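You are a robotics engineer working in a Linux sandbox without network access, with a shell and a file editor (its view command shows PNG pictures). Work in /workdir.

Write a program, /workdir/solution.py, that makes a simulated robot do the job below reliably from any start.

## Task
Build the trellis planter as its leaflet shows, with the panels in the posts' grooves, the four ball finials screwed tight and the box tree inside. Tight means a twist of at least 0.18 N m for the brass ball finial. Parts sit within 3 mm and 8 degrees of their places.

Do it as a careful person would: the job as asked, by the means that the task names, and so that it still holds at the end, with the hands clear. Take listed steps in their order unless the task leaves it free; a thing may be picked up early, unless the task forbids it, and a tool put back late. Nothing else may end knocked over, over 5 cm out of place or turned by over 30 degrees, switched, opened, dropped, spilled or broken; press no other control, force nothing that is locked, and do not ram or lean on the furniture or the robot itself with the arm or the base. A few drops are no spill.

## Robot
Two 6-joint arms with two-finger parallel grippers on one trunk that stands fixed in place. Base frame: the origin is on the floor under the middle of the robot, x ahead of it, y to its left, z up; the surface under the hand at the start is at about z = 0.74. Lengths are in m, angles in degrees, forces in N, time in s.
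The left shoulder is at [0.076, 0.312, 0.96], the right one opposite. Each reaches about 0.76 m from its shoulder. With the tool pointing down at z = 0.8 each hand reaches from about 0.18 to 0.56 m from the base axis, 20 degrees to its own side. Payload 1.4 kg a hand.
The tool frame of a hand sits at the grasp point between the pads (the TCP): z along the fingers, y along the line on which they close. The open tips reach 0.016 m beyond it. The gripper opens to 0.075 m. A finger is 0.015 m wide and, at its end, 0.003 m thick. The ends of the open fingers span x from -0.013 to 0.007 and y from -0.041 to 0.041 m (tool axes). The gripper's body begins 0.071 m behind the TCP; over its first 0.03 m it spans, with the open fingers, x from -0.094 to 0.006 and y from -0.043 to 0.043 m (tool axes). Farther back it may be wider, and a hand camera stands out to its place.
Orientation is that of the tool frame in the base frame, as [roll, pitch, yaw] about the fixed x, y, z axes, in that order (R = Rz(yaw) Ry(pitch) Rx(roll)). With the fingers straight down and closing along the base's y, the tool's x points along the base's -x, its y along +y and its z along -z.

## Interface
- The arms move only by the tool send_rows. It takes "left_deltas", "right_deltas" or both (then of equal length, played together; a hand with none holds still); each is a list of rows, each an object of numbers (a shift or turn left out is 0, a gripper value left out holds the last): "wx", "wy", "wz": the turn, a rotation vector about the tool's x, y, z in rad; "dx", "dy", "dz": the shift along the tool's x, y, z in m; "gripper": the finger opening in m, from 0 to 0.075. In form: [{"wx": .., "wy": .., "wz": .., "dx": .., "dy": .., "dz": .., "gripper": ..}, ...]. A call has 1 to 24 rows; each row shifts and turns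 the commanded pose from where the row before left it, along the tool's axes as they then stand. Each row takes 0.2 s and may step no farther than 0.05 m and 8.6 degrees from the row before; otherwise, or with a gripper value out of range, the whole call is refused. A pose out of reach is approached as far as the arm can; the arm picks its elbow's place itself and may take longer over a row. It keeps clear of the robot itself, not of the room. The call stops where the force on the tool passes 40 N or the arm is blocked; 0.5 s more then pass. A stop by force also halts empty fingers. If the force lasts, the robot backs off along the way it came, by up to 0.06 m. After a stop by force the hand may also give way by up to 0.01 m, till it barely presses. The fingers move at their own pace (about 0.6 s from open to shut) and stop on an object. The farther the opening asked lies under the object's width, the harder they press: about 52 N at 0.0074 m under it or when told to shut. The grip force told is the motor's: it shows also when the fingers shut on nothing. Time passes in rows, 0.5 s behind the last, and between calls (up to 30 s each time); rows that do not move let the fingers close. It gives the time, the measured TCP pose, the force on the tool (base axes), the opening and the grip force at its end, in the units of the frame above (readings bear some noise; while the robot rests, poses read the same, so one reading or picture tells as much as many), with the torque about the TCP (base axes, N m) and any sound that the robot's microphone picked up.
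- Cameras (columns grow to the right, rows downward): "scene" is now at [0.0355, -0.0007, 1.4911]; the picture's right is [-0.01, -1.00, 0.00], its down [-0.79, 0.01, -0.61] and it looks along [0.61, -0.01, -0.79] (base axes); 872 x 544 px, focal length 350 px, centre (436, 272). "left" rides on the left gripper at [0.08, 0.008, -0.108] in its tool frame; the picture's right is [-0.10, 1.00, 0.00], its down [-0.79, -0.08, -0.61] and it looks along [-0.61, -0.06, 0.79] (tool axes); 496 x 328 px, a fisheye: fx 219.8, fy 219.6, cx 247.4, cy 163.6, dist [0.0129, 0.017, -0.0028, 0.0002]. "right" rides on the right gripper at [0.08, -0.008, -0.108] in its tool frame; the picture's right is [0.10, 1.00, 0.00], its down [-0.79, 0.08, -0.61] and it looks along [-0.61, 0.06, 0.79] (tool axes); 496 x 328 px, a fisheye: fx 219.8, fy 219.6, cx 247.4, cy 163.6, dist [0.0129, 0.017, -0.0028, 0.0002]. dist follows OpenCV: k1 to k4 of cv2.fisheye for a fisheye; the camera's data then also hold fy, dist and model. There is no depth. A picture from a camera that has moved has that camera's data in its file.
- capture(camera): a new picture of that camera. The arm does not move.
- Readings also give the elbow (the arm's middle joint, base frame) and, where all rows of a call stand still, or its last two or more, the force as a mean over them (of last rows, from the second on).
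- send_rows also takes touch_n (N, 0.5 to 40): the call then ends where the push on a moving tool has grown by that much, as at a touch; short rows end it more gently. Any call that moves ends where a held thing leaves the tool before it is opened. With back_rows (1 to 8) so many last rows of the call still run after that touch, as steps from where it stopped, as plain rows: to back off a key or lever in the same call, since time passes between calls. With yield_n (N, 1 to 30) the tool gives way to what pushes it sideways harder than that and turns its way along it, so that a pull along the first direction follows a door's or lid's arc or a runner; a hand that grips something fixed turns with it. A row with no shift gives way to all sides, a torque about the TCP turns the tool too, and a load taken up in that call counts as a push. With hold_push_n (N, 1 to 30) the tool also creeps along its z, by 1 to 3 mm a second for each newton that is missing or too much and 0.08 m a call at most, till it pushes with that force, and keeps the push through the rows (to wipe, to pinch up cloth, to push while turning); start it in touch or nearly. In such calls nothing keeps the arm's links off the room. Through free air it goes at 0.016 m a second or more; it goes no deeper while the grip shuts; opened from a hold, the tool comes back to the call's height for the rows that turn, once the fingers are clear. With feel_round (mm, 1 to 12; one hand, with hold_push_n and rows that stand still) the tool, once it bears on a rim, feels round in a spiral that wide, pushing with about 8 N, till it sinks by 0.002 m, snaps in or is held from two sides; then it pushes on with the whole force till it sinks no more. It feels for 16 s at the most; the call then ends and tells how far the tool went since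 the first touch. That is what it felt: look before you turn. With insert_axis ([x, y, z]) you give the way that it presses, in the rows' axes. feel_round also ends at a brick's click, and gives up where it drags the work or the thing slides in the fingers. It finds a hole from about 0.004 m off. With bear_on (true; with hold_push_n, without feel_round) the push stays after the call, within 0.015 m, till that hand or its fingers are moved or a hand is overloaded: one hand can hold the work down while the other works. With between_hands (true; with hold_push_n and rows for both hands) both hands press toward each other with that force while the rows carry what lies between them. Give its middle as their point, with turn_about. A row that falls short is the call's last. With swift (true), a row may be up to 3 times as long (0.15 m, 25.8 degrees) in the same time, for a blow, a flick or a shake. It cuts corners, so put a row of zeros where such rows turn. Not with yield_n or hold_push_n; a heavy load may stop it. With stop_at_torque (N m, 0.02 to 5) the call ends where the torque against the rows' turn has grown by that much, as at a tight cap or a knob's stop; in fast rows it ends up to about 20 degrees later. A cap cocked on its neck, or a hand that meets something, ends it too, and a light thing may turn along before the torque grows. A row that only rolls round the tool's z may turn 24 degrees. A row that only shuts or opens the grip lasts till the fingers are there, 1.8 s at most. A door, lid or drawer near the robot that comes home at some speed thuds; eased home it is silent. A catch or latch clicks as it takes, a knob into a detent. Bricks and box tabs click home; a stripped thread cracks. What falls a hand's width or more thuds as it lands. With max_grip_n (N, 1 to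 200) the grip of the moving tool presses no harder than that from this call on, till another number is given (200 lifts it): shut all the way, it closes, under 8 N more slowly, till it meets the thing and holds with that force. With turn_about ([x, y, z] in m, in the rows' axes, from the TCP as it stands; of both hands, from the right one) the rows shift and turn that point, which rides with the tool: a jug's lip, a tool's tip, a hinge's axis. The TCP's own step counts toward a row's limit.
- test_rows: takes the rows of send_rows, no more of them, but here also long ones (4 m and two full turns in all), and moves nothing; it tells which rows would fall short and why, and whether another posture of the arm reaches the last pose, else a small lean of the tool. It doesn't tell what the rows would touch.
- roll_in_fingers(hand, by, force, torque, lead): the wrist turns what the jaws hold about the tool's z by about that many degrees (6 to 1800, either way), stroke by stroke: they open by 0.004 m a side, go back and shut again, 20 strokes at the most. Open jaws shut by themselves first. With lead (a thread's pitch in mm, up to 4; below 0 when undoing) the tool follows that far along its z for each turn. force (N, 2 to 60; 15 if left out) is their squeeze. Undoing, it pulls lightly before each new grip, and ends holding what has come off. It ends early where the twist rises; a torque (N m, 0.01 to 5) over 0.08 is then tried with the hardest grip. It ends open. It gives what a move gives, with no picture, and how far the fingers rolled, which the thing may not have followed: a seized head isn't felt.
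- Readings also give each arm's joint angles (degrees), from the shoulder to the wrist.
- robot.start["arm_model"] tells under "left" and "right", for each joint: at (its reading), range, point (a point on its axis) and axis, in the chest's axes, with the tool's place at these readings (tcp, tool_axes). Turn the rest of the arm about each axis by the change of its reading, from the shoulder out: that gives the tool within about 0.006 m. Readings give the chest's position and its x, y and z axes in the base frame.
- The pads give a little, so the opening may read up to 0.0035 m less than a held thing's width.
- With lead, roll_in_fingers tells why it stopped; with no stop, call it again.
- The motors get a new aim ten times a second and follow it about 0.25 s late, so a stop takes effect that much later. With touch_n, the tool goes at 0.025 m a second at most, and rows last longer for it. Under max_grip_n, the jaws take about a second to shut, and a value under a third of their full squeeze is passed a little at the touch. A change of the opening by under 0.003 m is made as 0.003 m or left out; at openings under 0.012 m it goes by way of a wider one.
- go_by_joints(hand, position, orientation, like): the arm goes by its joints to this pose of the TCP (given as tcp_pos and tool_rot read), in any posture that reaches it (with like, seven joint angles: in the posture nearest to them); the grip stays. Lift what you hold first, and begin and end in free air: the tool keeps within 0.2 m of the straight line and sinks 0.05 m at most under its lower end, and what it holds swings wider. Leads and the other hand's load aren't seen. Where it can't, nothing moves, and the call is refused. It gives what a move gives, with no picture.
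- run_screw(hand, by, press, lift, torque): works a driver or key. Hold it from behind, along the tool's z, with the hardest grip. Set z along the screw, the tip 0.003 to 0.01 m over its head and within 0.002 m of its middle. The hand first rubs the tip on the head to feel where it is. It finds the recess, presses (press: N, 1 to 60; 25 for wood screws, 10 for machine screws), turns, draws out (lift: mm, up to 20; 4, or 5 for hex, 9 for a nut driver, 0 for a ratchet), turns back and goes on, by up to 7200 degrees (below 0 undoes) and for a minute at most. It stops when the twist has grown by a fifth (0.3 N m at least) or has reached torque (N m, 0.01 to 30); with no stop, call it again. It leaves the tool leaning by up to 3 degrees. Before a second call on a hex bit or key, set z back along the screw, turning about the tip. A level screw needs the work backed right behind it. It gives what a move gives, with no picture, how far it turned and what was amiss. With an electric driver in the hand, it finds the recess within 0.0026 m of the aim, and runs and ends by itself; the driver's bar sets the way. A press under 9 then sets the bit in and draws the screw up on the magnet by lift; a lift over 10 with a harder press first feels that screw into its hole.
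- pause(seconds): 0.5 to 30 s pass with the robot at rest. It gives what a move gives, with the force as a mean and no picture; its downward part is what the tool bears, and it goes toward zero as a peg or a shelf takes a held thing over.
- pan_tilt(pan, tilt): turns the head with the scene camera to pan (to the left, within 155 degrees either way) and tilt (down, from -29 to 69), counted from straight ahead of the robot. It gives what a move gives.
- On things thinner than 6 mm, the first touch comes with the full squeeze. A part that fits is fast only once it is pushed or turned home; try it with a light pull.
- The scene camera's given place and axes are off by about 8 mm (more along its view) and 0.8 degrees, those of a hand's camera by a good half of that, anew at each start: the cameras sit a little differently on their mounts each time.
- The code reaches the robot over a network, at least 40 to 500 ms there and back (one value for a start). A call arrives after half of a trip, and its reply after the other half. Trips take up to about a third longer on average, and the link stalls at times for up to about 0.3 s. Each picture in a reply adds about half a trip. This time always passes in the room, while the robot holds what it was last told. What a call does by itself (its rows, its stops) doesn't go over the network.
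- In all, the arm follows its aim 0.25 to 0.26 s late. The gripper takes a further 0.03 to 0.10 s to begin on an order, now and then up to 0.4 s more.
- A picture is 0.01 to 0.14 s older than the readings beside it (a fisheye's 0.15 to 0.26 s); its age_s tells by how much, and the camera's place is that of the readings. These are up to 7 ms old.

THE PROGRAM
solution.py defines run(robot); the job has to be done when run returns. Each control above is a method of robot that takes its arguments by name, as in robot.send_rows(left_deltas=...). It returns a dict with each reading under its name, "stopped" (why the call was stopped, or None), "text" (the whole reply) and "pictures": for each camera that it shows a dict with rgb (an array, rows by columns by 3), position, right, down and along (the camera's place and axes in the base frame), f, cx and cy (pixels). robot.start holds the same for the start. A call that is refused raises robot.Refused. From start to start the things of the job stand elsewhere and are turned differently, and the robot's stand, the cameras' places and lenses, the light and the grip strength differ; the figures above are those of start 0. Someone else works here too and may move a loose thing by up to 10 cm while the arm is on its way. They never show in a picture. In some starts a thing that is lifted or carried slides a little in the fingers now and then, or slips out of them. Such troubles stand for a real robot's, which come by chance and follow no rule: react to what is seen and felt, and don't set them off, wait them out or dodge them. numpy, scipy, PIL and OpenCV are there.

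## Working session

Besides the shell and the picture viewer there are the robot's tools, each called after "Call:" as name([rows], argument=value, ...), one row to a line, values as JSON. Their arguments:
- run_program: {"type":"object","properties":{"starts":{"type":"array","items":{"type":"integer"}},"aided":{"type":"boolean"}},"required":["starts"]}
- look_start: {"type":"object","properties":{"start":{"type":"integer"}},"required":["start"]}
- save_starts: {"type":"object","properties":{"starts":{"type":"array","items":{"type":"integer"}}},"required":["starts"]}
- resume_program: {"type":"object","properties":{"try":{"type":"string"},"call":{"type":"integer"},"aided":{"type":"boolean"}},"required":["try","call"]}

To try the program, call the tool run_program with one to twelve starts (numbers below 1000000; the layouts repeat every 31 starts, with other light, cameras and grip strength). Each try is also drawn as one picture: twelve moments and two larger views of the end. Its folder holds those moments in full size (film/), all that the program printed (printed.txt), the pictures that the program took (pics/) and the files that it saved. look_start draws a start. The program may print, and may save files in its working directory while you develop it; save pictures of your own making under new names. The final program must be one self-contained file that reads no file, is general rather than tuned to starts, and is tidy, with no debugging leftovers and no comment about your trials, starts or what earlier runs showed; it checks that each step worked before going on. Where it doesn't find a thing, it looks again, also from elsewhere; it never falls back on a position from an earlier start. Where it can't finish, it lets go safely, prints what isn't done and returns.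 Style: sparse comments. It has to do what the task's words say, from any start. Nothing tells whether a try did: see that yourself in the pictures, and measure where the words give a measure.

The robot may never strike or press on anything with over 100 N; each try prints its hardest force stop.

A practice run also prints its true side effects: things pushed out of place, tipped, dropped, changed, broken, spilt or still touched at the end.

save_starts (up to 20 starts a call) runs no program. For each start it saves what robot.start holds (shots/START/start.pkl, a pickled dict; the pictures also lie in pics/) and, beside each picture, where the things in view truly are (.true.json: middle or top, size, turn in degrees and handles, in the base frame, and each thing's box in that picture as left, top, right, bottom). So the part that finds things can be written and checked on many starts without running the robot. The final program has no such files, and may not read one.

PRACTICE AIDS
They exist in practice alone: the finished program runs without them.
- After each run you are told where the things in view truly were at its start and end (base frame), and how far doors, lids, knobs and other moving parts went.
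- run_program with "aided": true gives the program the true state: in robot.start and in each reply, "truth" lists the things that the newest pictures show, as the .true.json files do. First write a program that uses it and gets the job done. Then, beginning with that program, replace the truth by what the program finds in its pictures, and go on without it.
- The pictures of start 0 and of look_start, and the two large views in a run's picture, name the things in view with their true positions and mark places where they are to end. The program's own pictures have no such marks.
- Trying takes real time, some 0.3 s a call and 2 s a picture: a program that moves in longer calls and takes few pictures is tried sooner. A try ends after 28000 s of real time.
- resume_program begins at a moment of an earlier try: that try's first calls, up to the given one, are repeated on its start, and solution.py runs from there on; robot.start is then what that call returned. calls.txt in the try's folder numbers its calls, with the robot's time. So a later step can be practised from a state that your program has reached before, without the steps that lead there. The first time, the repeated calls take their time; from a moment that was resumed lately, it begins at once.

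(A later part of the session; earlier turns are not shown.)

```bash
cd /workdir; cat src/d_arm.py
```

```text
# ---------------------------------------------------------------- arms

class Trouble(Exception):
    """A step could not be done."""


class OutOfReach(Trouble):
    """No way to do a step was found."""


FRICTION = np.array([0.4, 1.25, 0.95, 0.8, 0.7, 0.62])
STIFFNESS = np.array([80.0, 80, 80, 10, 10, 10])
BACKLASH = np.array([0.13, 0.08, 0.08, 0.05, 0.05, 0.1])
JOINT_DOUBT = np.array([1.0, 1.2, 1.4, 1.6, 1.4, 2.0])
JOINT_PLAY = np.array([0.08, 0.12, 0.15, 0.2, 0.15, 0.2])
ROW_KEYS = ('dx', 'dy', 'dz', 'wx', 'wy', 'wz')
FULL_OPENING = 75 * MM
THREAD_PITCH = 1 * MM
WIDTHS = {'base': 8 * MM, 'post': 24 * MM, 'panel': 6 * MM, 'rim': 27 * MM, 'finial': 26 * MM, 'tree': 54 * MM}


def read_pose(reply, side):
    rotation = Rotation.from_euler('xyz', reply[side + '_tool_rot'], degrees=True)
    return pose_of(rotation.as_matrix(), reply[side + '_tcp_pos'])


class Arm:
    """One arm, moved in true poses: it allows for the joints' errors, friction and sag."""

    def __init__(self, robot, side, estimate):
        self.robot, self.side, self.estimate = robot, side, estimate
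        self.errors = estimate.forget(JointErrors(None, self), JOINT_DOUBT)
        self.tool = estimate.forget(JointErrors(self.errors, self), JOINT_PLAY)
        mount = inv(read_pose(robot.start, side)) @ camera_pose(robot.start['pictures'][side])
        self.camera = estimate.forget(Frame(self.tool, mount), doubt((3.5, 3.5, 5.5), 0.4))
        shapes = [finger_shapes(mirror) for mirror in (1, -1)]
        self.outlines = [Frame(self.tool, np.eye(4), edges) for edges, _ in shapes]
        self.fingers = [Frame(self.tool, np.eye(4), bulk) for _, bulk in shapes]
        self.bulk = [*self.fingers, Frame(self.tool, np.eye(4), hand_shape())]
        self.housing = Frame(self.tool, mount, camera_shape())
        self.palm = Frame(self.tool, np.eye(4), pivot=(-3 * MM, 0, 7 * MM))
        self.reading = inverse(side, read_pose(robot.start, side))[0]
        self.slack, self.sag, self.friction = np.zeros(6), np.zeros(6), FRICTION.copy()
        self.command, self.held, self.errand, self.tries, self.load = None, None, None, 0, 0.0
        self.take(robot.start)

    @property
    def joints(self):
        return self.reading + self.slack + self.errors.local + self.tool.local

    @property
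    def pose(self):
        return forward(self.side, self.joints)

    @property
    def has_dropped(self):
        return self.held is not None and self.gap < WIDTHS[self.held.kind] / 3

    def solve(self, pose):
        q, margin = inverse(self.side, pose)
        return q, min(margin, joint_room(q - self.errors.local))

    def margin(self, pose):
        return self.solve(pose)[1]

    def take(self, reply, through=()):
        """Takes in a reply's readings; `through` are the readings passed on the way."""
        way = np.diff([self.reading, *through, inverse(self.side, read_pose(reply, self.side))[0]], axis=0)
        for step in way:
            self.slack = np.clip(self.slack - step, -BACKLASH, BACKLASH)
        self.reading = self.reading + way.sum(0)
        keep = np.exp(-np.abs(way).sum() / 60)
        self.tool.local = self.tool.local * keep
        self.estimate.forget(self.tool, JOINT_PLAY * np.sqrt(1 - keep ** 2), keep)
        self.estimate.loosen(self.errors, np.full(6, 0.04 * np.sqrt(1 - keep ** 2)))
        self.gap = reply[self.side + '_finger_gap']
        for finger, mirror in zip(self.outlines + self.fingers, (1, -1, 1, -1)):
            finger.local = shift(y=mirror * self.gap / 2)

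    def droop(self, q):
        """How far above these joint angles the motors must aim to hold the arm and its load there."""
        if not self.load:
            return self.sag
        centre = apply(forward(self.side, q) @ inv(self.pose), self.held.at)
        return self.sag + np.degrees(9.81 * self.load * joint_twists(self.side, q, centre)[2] / STIFFNESS)

    def drag(self, q):
        """How far friction holds each joint back; at the shoulder it grows with the reach."""
        reach = np.linalg.norm((forward(self.side, q)[:3, 3] - shoulder(self.side))[:2])
        return self.friction * [1, 0.4 + 2 * reach, 1, 1, 1, 1]

    def resync(self):
        """Sets the commanded pose, which a stop leaves unknown, to where the arm is."""
        pose = forward(self.side, self.reading + self.droop(self.joints))
        position = pose[:3, 3].round(4)
        angles = Rotation.from_matrix(pose[:3, :3]).as_euler('xyz', degrees=True).round(1)
        self.command = forward(self.side, self.reading)
        with suppress(self.robot.Refused):
            self.take(self.robot.go_by_joints(hand=self.side, position=position.tolist(), orientation=angles.tolist()))
            self.command = pose_of(Rotation.from_euler('xyz', angles, degrees=True).as_matrix(), position)

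    def send(self, aims, opening=None, through=()):
        """Plays one row for each joint aim. Returns whether all of them ran."""
        if self.command is None:
            self.resync()
        rows = []
        for aim in aims:
            goal = forward(self.side, aim)
            distance, angle = apart(self.command, goal)
            for left in range(int(max(distance / 0.048, angle / 8.3)) + 1, 0, -1):
                step = (step_between(self.command, goal) / left).round(4)
                self.command = self.command @ step_pose(step)
                rows.append(dict(zip(ROW_KEYS, step.tolist())))
        if opening is not None:
            rows[0]['gripper'] = opening
        for first in range(0, len(rows), 24):
            reply = self.robot.send_rows(**{self.side + '_deltas': rows[first:first + 24]})
            if reply['stopped'] or cut_short(reply):
                self.take(reply)
                self.resync()
                return False
        self.take(reply, through)
        return True

    def follow(self, path, opening=None, free=True, lead=0.0):
        """Moves through true joint angles, one row each. In free air it learns from where it ends."""
        path = np.vstack([self.joints, path]) - self.errors.local - self.tool.local
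        speed = np.diff(path, axis=0)
        pace = np.abs(speed).max(1, keepdims=True)
        way = np.clip(speed / (pace + 1e-6) * pace.sum() / 0.1, -1, 1)
        readings = path[1:] + way * BACKLASH - (1 - np.abs(way)) * self.slack
        aims = [q + sense * self.drag(q) + self.droop(q) + lead for q, sense in zip(readings, way)]
        done = self.send(aims + [aims[-1]] * 2 + [readings[-1] + self.droop(readings[-1])], opening, readings[:-3])
        moving = np.abs(speed[-8:].sum(0)) > 0.8
        if self.has_dropped:
            raise Trouble(f'the {self.held.kind} slipped out of the fingers')
        if free and not done:
            raise Trouble('the arm was stopped on its way')
        if free:
            error = np.clip(readings[-1] - self.reading, -1.5, 1.5) * moving
            self.friction = np.clip(self.friction + 0.08 * error * way[-1], 0.6 * FRICTION, 1.5 * FRICTION)
            self.sag += 0.15 * error
        return done

    def line(self, *poses, speed=0.02, **options):
        """Moves along straight lines; `speed` is the longest row."""
        path, start = [], self.pose
        for goal in poses:
            distance, angle = apart(start, goal)
            path += [between(start, goal, share) for share in eased(max(distance / speed, angle / (250 * speed)))]
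            start = goal
        solved = [self.solve(pose) for pose in path]
        if min(margin for _, margin in solved) < min(0.0, self.margin(self.pose)):
            raise Trouble('a pose is out of reach')
        return self.follow([q for q, _ in solved], **options)

    def settle(self, goal):
        """Moves to a pose at which the hand may touch something. Returns how far from it it stays."""
        for _ in range(3):
            if not self.line(goal, free=False) or not 2 * MM < apart(self.pose, goal)[0] < 9 * MM:
                break
        return apart(self.pose, goal)[0]

    def rise(self, height, **options):
        """Goes straight up, as far as the reach allows."""
        goals = [shift(z=z) @ self.pose for z in np.linspace(height, 0, 8)]
        self.line(next(goal for goal in goals if self.margin(goal) >= min(self.margin(self.pose), 2) - 1e-6), **options)

    def swing(self, goal, **options):
        """Moves straight in joint space."""
        start, (end, margin) = self.joints, self.solve(goal)
        if margin < 0:
            raise Trouble('a pose is out of reach')
        distance, angle = apart(self.pose, goal)
        rows = max(distance / 0.03, angle / 6.5, np.abs(end - start).max() / 7)
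        return self.follow([start + share * (end - start) for share in eased(rows)], **options)

    def haul(self, pose, lead):
        """Pulls a load along the table, aiming ahead by `lead`. Returns the lead that it should have had."""
        self.line(pose, speed=0.01, free=False, lead=lead)
        lead = np.clip(lead + 0.8 * (inverse(self.side, pose)[0] - self.joints), -7, 7)
        self.relax()
        return lead

    def relax(self):
        """Stops pressing on whatever the hand touches."""
        return self.send([self.reading + self.droop(self.joints)])

    def grip(self, opening, force=200):
        rows = {self.side + '_deltas': [{'gripper': float(opening)}]}
        self.take(self.robot.send_rows(max_grip_n=force, **rows))

    def roll(self, degrees, torque):
        """Turns what lies between the jaws clockwise. Returns how far, and whether it met that torque."""
        reply = self.robot.roll_in_fingers(hand=self.side, by=degrees, force=20, torque=torque,
                                           lead=np.sign(degrees) * THREAD_PITCH / MM)
        self.take(reply)
        self.resync()
        return reply['fingers rolled'], 'rose to the torque' in reply['text']


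def eased(rows):
    """Shares of a move, row by row, that start and end gently; `rows` is its length at full speed."""
    steps = np.r_[0.35, 0.7, np.ones(int(np.ceil(max(rows - 2.2, 0)))), 0.7, 0.35, 0.15]
    if rows < 1:
        steps = np.ones(int(4 + 3 * rows))
    return np.cumsum(steps) / steps.sum()


def cut_short(reply):
    return 'commanded pose' in reply['text'] or 'out of reach' in reply['text']
```

```bash
cd /workdir; cat src/f_cell.py
```

```text
# ---------------------------------------------------------------- the work cell

PARKED = {side: shift(0.25, 0.46 * sign, 0.98) @ pointing(25 * sign) for side, sign in SIGN.items()}
ON_TABLE = (doubt((1, 1, 0), (0, 0, 0.6)), 0.0), (doubt((7, 7, 0), (0, 0, 4)), 0.1)
IN_HAND = ((doubt((0.4, 0, 0.4), (0, 0.4, 0)), 0.0), (doubt((0.6, 0, 0.6), (0, 4, 0)), 0.03),
           (doubt((5, 0.5, 5), (1, 8, 1)), 0.17))
TWISTED_IN_HAND = ((doubt((6, 0.5, 6), (3, 22, 3)), 0.2),)
GRIPPED = doubt((1.2, 0.5, 1.2), (0.7, 1.3, 0.7))
SEATED = doubt((0.4, 0.4, 2), (0.2, 0.2, 2))
UNFIT, UNSEEN = 1000.0, shift(x=2.0)
MASSES = {'post': 0.025, 'panel': 0.02, 'rim': 0.08, 'finial': 0.07, 'tree': 0.21}
OPENINGS = {'post': 42 * MM, 'panel': 30 * MM, 'rim': 45 * MM, 'finial': 45 * MM, 'tree': FULL_OPENING}


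def raised(pose, height):
    return shift(z=height) @ pose


def levelled(pose, z=TABLE):
    return standing(*pose[:2, 3], z, yaw_of(pose))


def bearing(side, point):
    offset = point - shoulder(side)
    return np.degrees(np.arctan2(offset[1], offset[0]))


class Thing(Frame):
    """`sure`: its pose is known. `stray`: it may have fallen. `homes`: where it came from and was to go."""

    def __init__(self, kind, parent, local):
        super().__init__(parent, local, SHAPES[kind])
        self.kind, self.sure, self.stray, self.homes = kind, parent is not None, False, []

    @property
    def skin(self):
        return apply(self.pose, self.shape.skin)


class Cell:
    """The robot and what it knows of the things on the table."""

    def __init__(self, robot):
        self.robot, self.estimate, self.things = robot, Estimate(), []
        self.arms = {side: Arm(robot, side, self.estimate) for side in SIGN}
        self.neck = Frame(None, np.eye(4))
        self.eye = self.estimate.forget(Frame(self.neck, np.eye(4)), doubt((8, 8, 11), 0.9))
        self.base, self.rack, self.rest, self.rim, self.tree = map(self.add, ('base', 'rack', 'rest', 'rim', 'tree'))
        for k, x in enumerate(RACK_ROW):
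            self.add('post', self.rack, standing(x, 0, RACK_TOP, 90 * k - 90), doubt((0.5, 0.5, 0.2), (0.2, 0.2, 1)))
            self.add('panel', self.rack, standing(x, 130 * MM, 9.7 * MM, -90), doubt((0.5, 0.5, 0.3), (1, 0.2, 0.5)))
        self.finials = [self.add('finial') for _ in range(4)]
        self.table_edge, self.focus, self.failures = None, None, 0

    def add(self, kind, parent=None, local=UNSEEN, spread=np.zeros(6)):
        self.things.append(self.estimate.forget(Thing(kind, parent, local), spread))
        return self.things[-1]

    def group(self, root):
        return [root] + [thing for thing in self.things if thing.parent is root]

    def screens(self, arm):
        return [thing for thing in self.things if thing.sure] + arm.bulk

    def cheapest(self, options):
        """The best of (cost, choice) pairs. After a failure, chance has a say, so that it tries another way."""
        options = [option for option in options if option[0] < UNFIT]
        if not options:
            raise OutOfReach('neither hand can get at it')
        chance = self.estimate.random.normal(0, 3.0 * min(self.failures, 4), len(options))
        return options[np.argmin([cost for cost, _ in options] + chance)][1]

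    # -------- looking

    def picture(self, arm, kind=View):
        return kind(self.robot.capture(camera=arm.side)['pictures'][arm.side], arm.camera)

    def calibrate(self, arm):
        """Finds where the hand's camera really sits, from its own fingers."""
        for opening in (FULL_OPENING, 30 * MM, 50 * MM):
            arm.grip(opening)
            self.estimate.find(self.picture(arm), arm.outlines, (), 0.5)

    def track(self, arm, view, frame, bodies, cases, enough=0.93):
        """Finds bodies that ride on a frame. Each case is a spread of its moves and a toll for assuming it."""
        before, found, best = self.estimate.state(), None, 0.3 if self.failures else 0.42
        for spread, toll in cases:
            if best + toll < enough:
                self.estimate.restore(before)
                self.estimate.loosen(frame, spread)
                share = self.estimate.find(view, bodies, self.screens(arm), best + toll)
                if share >= best + toll:
                    found, best = self.estimate.state(), share - toll
        self.estimate.restore(found or before)
        if not found:
            raise Trouble(f'the {bodies[0].kind} is not where it was')

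    def in_view(self, arm, view, root):
        return sum(Edges(view, body, self.screens(arm)).extent() for body in self.group(root)) > 2 * LEAST_EDGE

    def look(self, arm, root=None, steady=False):
        """Checks on a thing that stands on the table, and on what the hand holds."""
        view = self.picture(arm)
        if root and self.in_view(arm, view, root):
            self.track(arm, view, root, self.group(root), ON_TABLE, 0.68)
        if arm.held and not (steady and arm.held.kind == 'panel'):
            self.track(arm, view, arm.palm, [arm.held], IN_HAND + (TWISTED_IN_HAND if self.failures else ()))
        return view

    # -------- moving

    def room(self, arm, pose, opening, ignore=()):
        """How far the hand, at this pose, stays from the things and the table."""
        points = np.vstack([thing.skin for thing in self.things if thing not in ignore and thing is not arm.held])
        points = points[np.linalg.norm(points - pose[:3, 3], axis=1) < 0.22]
        places = [shift(y=opening / 2), shift(y=-opening / 2), np.eye(4), arm.housing.local]
        least = 1.0
        for piece, place in zip([*arm.bulk, arm.housing], places):
            if len(points):
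                least = min(least, piece.shape.distance(apply(inv(pose @ place), points)))
            above = apply(pose @ place, piece.shape.skin)[:, 2].min() - TABLE
            least = min(least, above + (10 * MM if piece in arm.fingers else 0))
        return least

    def strain(self, arm, poses, opening=None, ignore=()):
        """A cost for tool poses that are near the limits of reach or close to other things."""
        margin = min(arm.margin(pose) for pose in poses)
        if margin < 2:
            return UNFIT
        cost = max(16 - margin, 0) ** 2 / 8
        if opening is not None:
            room = min(self.room(arm, pose, opening, ignore) for pose in poses) / MM
            cost += UNFIT if room < 1 else max(14 - room, 0) ** 2 / 6
        return cost

    def lowest(self, arm, pose):
        """The lowest point of the hand and its load at a tool pose."""
        pieces = [piece for piece in (*arm.bulk, arm.housing, arm.held) if piece]
        return min(apply(pose @ inv(arm.pose) @ piece.pose, piece.shape.skin)[:, 2].min() for piece in pieces)

    def overhead(self, arm, pose, floor):
        """A pose near this one, well within reach, at which the hand and its load stay above `floor`."""
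        inward, shifts = unit((shoulder(arm.side) - pose[:3, 3]) * [1, 1, 0]), np.arange(-16, 41) * 5 * MM
        easy = shift(*pose[:3, 3]) @ pointing(bearing(arm.side, pose[:3, 3]), 15)
        for share in (0.0, 0.2, 0.4, 0.7, 1.0):
            high = between(pose, easy, share)
            high = raised(high, max(floor - self.lowest(arm, high), 0))
            margins = np.array([arm.margin(shift(*inward * by) @ high) for by in shifts])
            if margins.max() > 4:
                break
        cost = np.abs(shifts) / MM + 6 * np.maximum(12 - margins, 0) + 100 * np.maximum(4 - margins, 0)
        return shift(*inward * shifts[cost.argmin()]) @ high

    def draw_out(self, arm):
        """Lifts the hand and its load straight out of the planter."""
        height = TABLE + STUD_TOP + 10 * MM - self.lowest(arm, arm.pose)
        if height > 5 * MM and np.abs(apply(inv(self.base.pose), arm.pose[:3, 3])[:2]).max() < 0.08:
            arm.rise(height, free=False)

    def fly(self, arm, goal, opening=None):
        """Rises over whatever stands on the way and moves to a place above the goal."""
        self.draw_out(arm)
        way = np.linspace(arm.pose[:2, 3], goal[:2, 3], 12)
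        points = np.vstack([thing.skin for thing in self.things if thing is not arm.held])
        near = np.linalg.norm(points[:, None, :2] - way, axis=2).min(1) < 0.1
        floor = points[near, 2].max(initial=TABLE + 0.135) + 0.025
        high, goal = self.overhead(arm, arm.pose, floor), self.overhead(arm, goal, floor)
        if apart(high, arm.pose)[0] > 8 * MM:
            arm.line(high)
        middle = forward(arm.side, (arm.joints + arm.solve(goal)[0]) / 2)
        if self.lowest(arm, middle) < floor - 0.02:
            arm.swing(self.overhead(arm, middle, floor))
        arm.swing(goal, opening=opening)

    def park(self, arm):
        goal = PARKED[arm.side]
        if arm.held:
            yaw = 10 * SIGN[arm.side] - heading(arm.pose)
            goal = standing(0.4, 0.42 * SIGN[arm.side], 0.98, yaw) @ pose_of(arm.pose[:3, :3], 0)
        if apart(arm.pose, goal)[0] > 0.05:
            self.fly(arm, goal)

    def clear_way(self, arm=None):
        for other in self.arms.values():
            if other is not arm:
                self.park(other)

    # -------- handling

    def reach_for(self, arm, thing, hold, opening, away=0.03 * UP):
        """Brings the open fingers round a thing; `hold` is the tool's pose in its frame."""
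        root = thing.parent or thing
        self.clear_way(arm)
        self.fly(arm, shift(*away + 0.03 * UP) @ thing.pose @ hold, opening)
        self.look(arm, root)
        for share in (1.0, 0.6):
            arm.line(shift(*share * away) @ thing.pose @ hold)
            self.look(arm, root)
        if arm.settle(thing.pose @ hold) > 5.5 * MM:
            raise Trouble(f'the fingers do not get round the {thing.kind}')

    def attach(self, arm, part, local):
        part.homes, part.pivot = [Frame(part.parent, part.local)], np.eye(4)
        part.parent, part.local, arm.held, arm.palm.local = arm.palm, local, part, np.eye(4)
        self.estimate.forget(part, np.zeros(6))
        self.estimate.forget(arm.palm, GRIPPED)

    def take(self, arm, part, hold, errand, grasp=None):
        """Picks a part up for an errand. Where it must be met at a slant, as `grasp`, it settles into `hold` once free."""
        meet, self.focus = hold if grasp is None else grasp, part
        away = -0.06 * (part.pose @ meet)[:3, 2] if part.kind == 'tree' else 0.03 * UP
        self.reach_for(arm, part, meet, OPENINGS[part.kind], away)
        x, _, z = step_between(arm.pose, part.pose @ meet)[:3]
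        arm.grip(0, 200 if grasp is None else 6)
        if not -5 * MM < arm.gap - WIDTHS[part.kind] < 9 * MM:
            raise Trouble(f'the fingers missed the {part.kind}')
        self.attach(arm, part, shift(x, 0, z) @ inv(hold))
        arm.load, arm.errand, arm.tries = MASSES[part.kind], errand, 0
        arm.line(raised(arm.pose, 0.024), speed=0.01)
        if grasp is not None:
            arm.grip(0)
        self.look(arm)

    def detach(self, arm, target, local, spread):
        part, arm.held, arm.load, arm.errand = arm.held, None, 0.0, None
        part.parent, part.local = target, local
        self.estimate.forget(part, spread)

    def let_go(self, arm, target, seat, spread=SEATED, opening=0.0):
        """Opens the fingers and draws them clear of a tree's crown."""
        kind = arm.held.kind
        self.detach(arm, target, seat, spread)
        arm.relax()
        arm.grip(np.clip(arm.gap + 0.016, opening, FULL_OPENING))
        if kind == 'tree':
            arm.line(arm.pose @ shift(z=-0.06))
```

```bash
cd /workdir; cat src/h_build.py
```

```text
# ---------------------------------------------------------------- the job

BUILD_SPOT, BUILD_SPREAD = np.array([0.32, 0.025]), np.array([0.005, 0.012])
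ROD_GRIP, ABOVE_RODS = 75 * MM, 78 * MM
HAULED = (doubt((2, 1, 2), (1.5, 2.5, 4)), 0.0), (doubt((4, 2, 4), (3, 5, 8)), 0.08)
CLEARANCES = {'post': 2.0 * MM, 'panel': 1.2 * MM, 'rim': 1.3 * MM, 'finial': 1.2 * MM}
STUD_LEAD, TREE_LIFT = 5.5 * MM, RIM_TOP - SLAB_TOP + 0.045
SCREW_TORQUE, LEAST_TURNS = 0.26, 4.5
PATIENCE = 24


def corner(index, height):
    """A pose on one of the base's rods; a post there has its grooves facing its neighbours."""
    return turn('z', 90 * index) @ shift(-ROD_OFFSET, -ROD_OFFSET, height)


def side_of(index):
    return turn('z', 90 * index) @ shift(0, -ROD_OFFSET, SLAB_TOP)


class Fitting:
    """A held part's way into its seat on the base, and the search for the hole."""

    def __init__(self, arm, base, seat):
        self.arm, self.part, self.base, self.seat = arm, arm.held, base, seat
        self.part.homes[1:] = [Frame(base, seat)]
        self.aside = np.zeros(3)
        self.spots = table_grid((-6 * MM, 6.1 * MM), (-6 * MM, 6.1 * MM), MM / 2) * [1, 1, 0]
        ahead = unit(self.goal(0)[:3, 0] * [1, 1, 0])
        self.odds = (1 + (self.spots @ ahead / (3 * MM)) ** 2 + (self.spots @ np.cross(UP, ahead) / (2 * MM)) ** 2) ** -2

    @property
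    def offset(self):
        return self.part.at - (self.base.pose @ self.seat)[:3, 3]

    @property
    def height(self):
        return self.offset[2]

    def goal(self, height):
        """The tool's pose that holds the part this far above its seat."""
        return shift(*self.aside + height * UP) @ self.base.pose @ self.seat @ inv(self.arm.palm.local @ self.part.local)

    def missed(self):
        """Notes that the hole is not where the part stands, and aims at the likeliest place left."""
        gaps = np.linalg.norm((self.spots - self.offset)[:, :2], axis=1)
        self.odds *= 1 - 0.8 * np.exp(-(gaps / CLEARANCES[self.part.kind]) ** 2)
        self.aside = self.spots[self.odds.argmax()]

    def lower(self, height):
        """Goes down for as long as the part follows. Returns whether it came that low."""
        while self.height > height + 2 * MM:
            before = self.height
            self.arm.line(self.goal(max(before - 25 * MM, height)), free=False, speed=0.01)
            if self.height > before - MM:
                break
        return self.height < height + 8 * MM


class Builder(Searcher):

    def __init__(self, robot):
        super().__init__(robot)
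        self.turns, self.tight, self.site, self.shaken = {}, [], None, False

    def loose(self, kind):
        return [thing for thing in self.things if thing.kind == kind and thing.parent is not self.base]

    def prepare(self):
        for arm in self.arms.values():
            self.park(arm)
            self.calibrate(arm)
        self.survey()

    # -------- the base

    def plan_slide(self):
        """A way for the base across the table to where both hands reach all over it."""
        step, grid = 0.01, table_grid((0.22, 0.72), (-0.25, 0.25), 0.01)
        others = np.vstack([thing.skin for thing in self.things if thing not in self.group(self.base)])
        others = np.unique(others[:, :2].round(2), axis=0)
        room = np.abs(grid[:, None, :2] - others).max(2).min(1) - 86 * MM
        room = np.minimum(room, grid[:, 0] - 70 * MM - self.table_edge)
        toll = 1 + np.maximum(25 - room / MM, 0) ** 2 / 60
        lengths = np.linalg.norm(grid[:, None] - grid, axis=2) / step
        graph = np.where(lengths < 2.3, lengths * (toll + toll[:, None]) / 2, 0)
        start = np.linalg.norm(grid - self.base.at, axis=1).argmin()
        cost, previous = dijkstra(graph, indices=start, return_predecessors=True)
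        route = [(cost + toll + (((grid[:, :2] - BUILD_SPOT) / BUILD_SPREAD) ** 2).sum(1)).argmin()]
        while route[0] != start:
            route.insert(0, previous[route[0]])
        return grid[route]

    def askew(self):
        return wrap(yaw_of(self.base.pose), 90)

    def off_site(self, slack=1.0):
        return np.linalg.norm(self.site - self.base.at) > 0.015 * slack or abs(self.askew()) > 10 * slack

    def plan_pull(self, route):
        spots = list(route[::-2][::-1][1:]) + [route[-1]] * 2
        turns = np.minimum(6.0 * np.arange(1, len(spots) + 1), abs(self.askew())) * np.sign(self.askew())
        legs = [standing(*spot, yaw_of(self.base.pose) - by) for spot, by in zip(spots, turns)]
        way, group, options = unit(spots[:3][-1] - self.base.at), self.group(self.base), []
        for arm, rod, quarter, lean in itertools.product(self.arms.values(), range(4), range(4), (20, 30, 40)):
            hold = corner(rod, ROD_GRIP) @ pointing(90 * quarter, lean)
            start = self.base.pose @ hold
            cost = self.strain(arm, [raised(start, ABOVE_RODS)])
            cost += self.strain(arm, [start], 0.03) if cost < UNFIT else 0
            count = 0
            while cost < UNFIT and count < len(legs) and self.strain(arm, [legs[count] @ hold], 0.03, group) < 22:
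                count += 1
            if count >= 2:
                lever = (start[:3, 3] - self.base.at) / ROD_OFFSET
                drift = np.sign(np.cross(lever, way)[2])
                cost += 3 * drift * self.askew() - 8 * lever @ way - 4 * min(count, 6) + lean / 10
                options.append((cost, (arm, hold, legs[:count], drift)))
        return self.cheapest(options)

    def pull(self, arm, hold, legs, drift):
        """Pulls the base by one rod and turns it square, till another rod should take over."""
        self.reach_for(arm, self.base, hold, 0.04, ABOVE_RODS * UP)
        arm.grip(0)
        if arm.gap < 5 * MM:
            raise Trouble('the fingers missed the rod')
        self.attach(arm, self.base, inv(hold))
        lead = np.zeros(6)
        try:
            for leg in legs:
                lead = arm.haul(leg @ hold, lead)
                self.track(arm, self.picture(arm), arm.palm, self.group(self.base), HAULED)
                if drift * self.askew() > 7 or apart(leg, self.base.pose)[0] > 0.05:
                    break
        finally:
            self.let_go(arm, None, levelled(self.base.pose), doubt((5, 5, 0.3), (0.1, 0.1, 3)), 0.04)
            arm.rise(ABOVE_RODS)
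        self.look(arm, self.base)

    def slide_base(self):
        for _ in range(10):
            route = self.plan_slide()
            self.site = route[-1]
            if not self.off_site():
                return
            self.pull(*self.plan_pull(route))
        raise Trouble('the base does not come within reach')

    # -------- fitting a held part

    def approach(self, arm, seat, height):
        fit = Fitting(arm, self.base, seat)
        self.fly(arm, fit.goal(height))
        arm.line(fit.goal(height))
        self.look(arm, self.base)
        return fit

    def leave(self, arm, seat, lift=0.045, spread=SEATED):
        """Lets go, draws the hand back and checks that the part sits where it should."""
        part = arm.held
        try:
            self.let_go(arm, self.base, seat, spread)
            arm.rise(lift)
            seen = agreement([Edges(self.look(arm, self.base), part, self.screens(arm)).measure(1.4)])
            if seen < 0.3 or not in_place(part.local[:3, 3] - seat[:3, 3]):
                raise Trouble(f'the {part.kind} does not sit in its place')
        except Trouble:
            self.mistrust(part)
            raise

    def slide_in(self, arm, seat, entry, release=MM):
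        """Lowers a part over rods or into grooves, which it first meets `entry` above its seat."""
        fit = self.approach(arm, seat, entry + 20 * MM)
        for _ in range(12):
            arm.line(fit.goal(entry + 11 * MM))
            self.look(arm, self.base, steady=True)
            arm.line(fit.goal(entry + 4 * MM), fit.goal(entry - 9 * MM), free=False)
            self.look(arm, self.base, steady=True)
            if fit.height < entry - 4 * MM and tilt_of(fit.part.pose) < 4 and fit.lower(release):
                return self.leave(arm, seat)
            fit.missed()
            arm.rise(entry + 22 * MM - fit.height, free=False)
            self.look(arm, self.base)
        raise Trouble(f'the {fit.part.kind} does not go in')

    def thread_on(self, arm, seat):
        """Dabs a finial on its stud, here and there, till it sinks to the start of the thread."""
        fit = self.approach(arm, seat, STUD_LEAD + 20 * MM)
        for attempt in range(40):
            arm.line(fit.goal(STUD_LEAD + (6 if attempt % 4 else 11) * MM), free=False)
            if attempt % 4 == 0:
                self.look(arm, self.base)
            arm.line(fit.goal(STUD_LEAD + 3 * MM), fit.goal(-4 * MM), free=False)
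            if fit.height < STUD_LEAD - MM:
                self.look(arm, self.base)
                if fit.height < STUD_LEAD - 3 * MM:
                    return self.leave(arm, seat, 0.03)
            fit.missed()
        raise Trouble('the finial does not go on')

    def centre_in(self, arm, seat):
        """Lowers the tree through the rim, and sets it down again till it stands in the middle."""
        fit = self.approach(arm, seat, TREE_LIFT - 0.01)
        for height in (110 * MM, 75 * MM, 35 * MM):
            arm.line(fit.goal(height))
            self.look(arm, self.base)
        for tolerance in np.linspace(1.3, 2.5, 12) * MM:
            for height in (9 * MM, -3 * MM):
                arm.line(fit.goal(height), free=False)
                self.look(arm, self.base)
            aside = fit.offset * [1, 1, 0]
            if fit.height < 3.5 * MM and np.linalg.norm(aside) < tolerance:
                return self.leave(arm, seat, 0.02, doubt((2, 2, 2), (0.2, 0.2, 2)))
            fit.aside = np.clip(fit.aside - 0.4 * aside, -6 * MM, 6 * MM)
        raise Trouble('the tree does not come to the middle')

    # -------- choosing a part, a hand and a hold

    def plan(self, kind, seats, ways):
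        """The nearest standing part, and the best of its ways that leaves a fitting seat for each of the rest."""
        taken = [thing.local[:2, 3] for thing in self.group(self.base) if thing.kind == kind]
        seats = [seat for seat in seats if all(np.linalg.norm(seat[:2, 3] - spot) > 0.02 for spot in taken)]
        parts = sorted((part for part in self.loose(kind) if not fallen(part)), key=lambda part: part.at[0])
        table = np.full((len(parts), len(seats)), UNFIT)
        options = [list(ways(part, seats, parts[:k + 1])) for k, part in enumerate(parts)]
        for row, choices in zip(table, options):
            for cost, index, _ in choices:
                row[index] = min(row[index], cost)
        best, self.focus = linear_sum_assignment(table)[1][0], parts[0]
        return parts[0], self.cheapest((cost, choice) for cost, index, choice in options[0] if index == best)

    def post_ways(self, post, seats, gone):
        for arm, quarter, lean in itertools.product(self.arms.values(), range(4), (10, 15, 20, 25, 30, 35)):
            hold = shift(z=POST_LENGTH - 7 * MM) @ pointing(90 * quarter, lean) @ shift(x=3 * MM)
            cost = self.strain(arm, [raised(post.pose @ hold, h) for h in (0, 0.05)], OPENINGS['post'], gone) + lean / 5
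            for index, seat in enumerate(seats) if cost < UNFIT else ():
                place = self.base.pose @ seat @ hold
                total = cost + self.strain(arm, [raised(place, STUD_TOP - SLAB_TOP + 0.02)])
                for release in (0.002, 0.008, 0.014, 0.022) if total < UNFIT else ():
                    yield (total + self.strain(arm, [raised(place, release)], 0.04) + release * 700,
                           index, (arm, hold, seat, release))

    def panel_ways(self, panel, seats, gone):
        for arm, half, lean, slant in itertools.product(self.arms.values(), range(2), (0, 10, 20), range(0, 25, 4)):
            depth = (19 if slant <= 4 else 12) * MM
            hold = shift(z=PANEL_HEIGHT - depth) @ pointing(180 * half, lean) @ shift(3 * MM, 0, -16 * MM)
            hinge = shift(z=PANEL_HEIGHT - depth / 2)
            outward = np.sign((panel.at - shoulder(arm.side)) @ panel.pose[:3, 1])
            grasp = hinge @ turn('x', outward * slant) @ inv(hinge) @ hold
            cost = self.strain(arm, [raised(panel.pose @ grasp, h) for h in (0, 0.03)], OPENINGS['panel'], gone)
            for (index, seat), flip in itertools.product(enumerate(seats), (0, 180)) if cost < UNFIT else ():
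                place = self.base.pose @ seat @ turn('z', flip) @ hold
                total = cost + 2 * slant + lean / 5 + self.strain(arm, [raised(place, POST_LENGTH + 0.02)])
                if total < UNFIT:
                    yield (total + self.strain(arm, [place], 0.024),
                           index, (arm, hold, grasp if slant else None, seat @ turn('z', flip)))

    def rim_ways(self, rim, seats, gone):
        for arm, bar, half, lean in itertools.product(self.arms.values(), range(4), range(2), (0, 10, 20, 30)):
            hold = turn('z', 90 * bar) @ shift(0, -57.5 * MM, MM) @ pointing(180 * half, lean) @ shift(z=-16 * MM)
            cost = self.strain(arm, [raised(rim.pose @ hold, h) for h in (0, 0.05)], OPENINGS['rim'], [rim, self.rest])
            for quarter in range(4) if cost < UNFIT else ():
                seat = seats[0] @ turn('z', 90 * quarter)
                place = self.base.pose @ seat @ hold
                total = cost + lean / 5 + apart(place, rim.pose @ hold)[1] / 30
                yield total + self.strain(arm, [place, raised(place, 0.05)]), 0, (arm, hold, seat)

    def round_ways(self, holds, lift, part, seats, gone):
        """Ways to take a round part and set it down with the hand pointing about away from its shoulder."""
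        for arm, (toll, hold), swing in itertools.product(self.arms.values(), holds, (0, -25, 25, -50, 50, -80, 80)):
            hold = turn('z', bearing(arm.side, part.at) + swing - yaw_of(part.pose)) @ hold
            cost = self.strain(arm, [raised(part.pose @ hold, h) for h in (0, 0.03, 0.06)], OPENINGS[part.kind], gone)
            for (index, seat), aside in itertools.product(enumerate(seats), (0, -30, 30)) if cost < UNFIT else ():
                spot = self.base.pose @ seat
                seat = seat @ turn('z', bearing(arm.side, spot[:3, 3]) + aside - heading(spot @ hold))
                place = self.base.pose @ seat @ hold
                total = cost + toll + (abs(swing) + abs(aside)) / 10 + self.strain(arm, [raised(place, lift)])
                yield total + self.strain(arm, [place], OPENINGS[part.kind], gone), index, (arm, hold, seat)

    # -------- the leaflet's steps

    def fetch_post(self):
        post, (arm, hold, seat, release) = self.plan('post', [corner(i, SLAB_TOP) for i in range(4)], self.post_ways)
        self.take(arm, post, hold, partial(self.slide_in, arm, seat, STUD_TOP - SLAB_TOP, release))

    def fetch_panel(self):
        panel, (arm, hold, grasp, seat) = self.plan('panel', [side_of(i) for i in range(4)], self.panel_ways)
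        self.take(arm, panel, hold, partial(self.slide_in, arm, seat, POST_LENGTH), grasp)

    def fetch_rim(self):
        rim, (arm, hold, seat) = self.plan('rim', [shift(z=POST_TOP)], self.rim_ways)
        self.take(arm, rim, hold, partial(self.slide_in, arm, seat, STUD_TOP - POST_TOP))

    def fetch_finial(self):
        holds = [(lean / 5, shift(z=BALL_HEIGHT) @ pointing(0, lean) @ shift(3 * MM, 0, -6 * MM)) for lean in (0, 15, 30, 40)]
        seats = [corner(i, STUD_TOP - STUD_LEAD) for i in range(4)]
        finial, (arm, hold, seat) = self.plan('finial', seats, partial(self.round_ways, holds, 0.03))
        self.turns[finial] = 0.0
        self.take(arm, finial, hold, partial(self.thread_on, arm, seat))

    def fetch_tree(self):
        holds = [(abs(lean - 40) / 5, shift(z=CROWN_HEIGHT) @ pointing(0, lean) @ shift(x=6 * MM)) for lean in range(20, 70, 10)]
        tree, (arm, hold, seat) = self.plan('tree', [shift(z=SLAB_TOP)], partial(self.round_ways, holds, TREE_LIFT))
        self.take(arm, tree, hold, partial(self.centre_in, arm, seat))

    def tighten(self):
        """Turns a finial down till it has met the torque twice."""
        finial = min((finial for finial in self.finials if finial not in self.tight), key=lambda finial: finial.at[1])
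        self.focus, options = finial, []
        for arm, lean in itertools.product(self.arms.values(), (0, 3, 6)):
            yaw = bearing(arm.side, finial.at) - yaw_of(finial.pose)
            hold = shift(z=BALL_HEIGHT) @ pointing(yaw, lean) @ shift(z=-5 * MM)
            cost = self.strain(arm, [finial.pose @ turn('z', by) @ hold for by in (-20, 0, 20)]) + lean
            options.append((cost + 100 * np.linalg.norm(shoulder(arm.side) - finial.at), (arm, hold)))
        (arm, hold), stops = self.cheapest(options), 0
        for _ in range(12):
            height = max(STUD_TOP - STUD_LEAD - self.turns[finial] * THREAD_PITCH, RIM_TOP)
            finial.local = levelled(finial.local, height)
            finial.homes = [Frame(self.base, finial.local)]
            self.estimate.forget(finial, doubt((0.3, 0.3, 0.5), 0))
            if apart(arm.pose, finial.pose @ hold)[0] > 0.06:
                self.clear_way(arm)
                self.fly(arm, finial.pose @ hold, OPENINGS['finial'])
            arm.line(raised(finial.pose @ hold, 0.015), opening=OPENINGS['finial'])
            self.look(arm, self.base)
            arm.settle(finial.pose @ hold)
            rolled, tight = arm.roll(1260, SCREW_TORQUE)
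            self.turns[finial] += rolled / 360
            stops += tight and self.turns[finial] > LEAST_TURNS
            arm.grip(OPENINGS['finial'])
            if stops == 2:
                self.tight.append(finial)
                return arm.rise(0.03)
        raise Trouble('the finial does not come tight')

    # -------- keeping on

    def mistrust(self, part):
        """Has a part looked for again."""
        part.homes = part.homes or [Frame(part.parent, part.local)]
        part.parent, part.local, part.sure, part.stray = None, part.pose, False, True

    def free_hands(self):
        """Notes what has been dropped, opens empty fingers and lifts the hands off the work."""
        for arm in self.arms.values():
            part = arm.held
            if arm.has_dropped:
                self.detach(arm, None, levelled(part.pose), np.zeros(6))
                self.mistrust(part)
            arm.tries += 1
            arm.grip(0 if arm.held else np.clip(arm.gap + 0.012, 0.03, FULL_OPENING))
            if self.lowest(arm, arm.pose) < TABLE + 0.2:
                arm.rise(0.035, free=False)

    def regroup(self):
        self.free_hands()
        part, self.focus = self.focus, None
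        if part and self.failures >= 2 and all(arm.held is not part for arm in self.arms.values()):
            self.mistrust(part)
        self.survey()
        self.shaken = False

    def next_step(self):
        """What to do now, or None once the planter is finished."""
        if self.shaken:
            return self.regroup
        if not self.base.sure:
            return self.prepare
        for arm in self.arms.values():
            if arm.held:
                return arm.errand if arm.tries < 3 or arm.held.kind == 'panel' else partial(self.set_down, arm)
        bare = len(self.group(self.base)) == 1
        if self.site is None or self.off_site(1 + self.failures / 3 if bare else 3) and (bare or self.failures % 2 == 0):
            return self.slide_base
        for kind, fetch in (('post', self.fetch_post), ('panel', self.fetch_panel), ('rim', self.fetch_rim),
                            ('finial', self.fetch_finial), ('tree', self.fetch_tree)):
            parts = self.loose(kind)
            unsure, lying = [part for part in parts if not part.sure], [part for part in parts if fallen(part)]
            if kind == 'tree' and len(self.tight) < len(self.finials):
                return self.tighten
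            if unsure:
                return partial(self.seek, unsure[0])
            if lying and (self.failures % 2 or len(lying) == len(parts)):
                return partial(self.stand_up, lying[0])
            if parts:
                return fetch
        if any(apart(arm.pose, PARKED[side])[0] > 0.05 for side, arm in self.arms.items()):
            return self.clear_way

    def build(self):
        """Works till the planter is finished, or till too many steps in a row have brought it no further."""
        best, idle, reason = 0, 0, None
        while step := self.next_step():
            if idle > PATIENCE:
                return self.give_up(reason)
            try:
                step()
            except (Trouble, self.robot.Refused, np.linalg.LinAlgError) as trouble:
                self.shaken, self.failures, reason = True, self.failures + 1, trouble
            done, idle = len(self.group(self.base)) + len(self.tight), idle + 1
            if done > best and not self.shaken:
                best, idle, self.failures, self.focus = done, 0, 0, None

    def give_up(self, reason):
        steps = [self.free_hands] + [partial(self.set_down, arm) for arm in self.arms.values() if arm.held] + [self.clear_way]
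        for step in steps:
            with suppress(Trouble, self.robot.Refused, np.linalg.LinAlgError):
                step()
        left = [f'{len(self.loose(kind))} x {kind} to fit' for kind in MASSES if self.loose(kind)]
        left += [f'{len(self.finials) - len(self.tight)} x finial to tighten'] * (len(self.tight) < len(self.finials))
        print(f'Stopped because {reason}. Not done:', ', '.join(left) or 'parking the arms')


def run(robot):
    Builder(robot).build()
```

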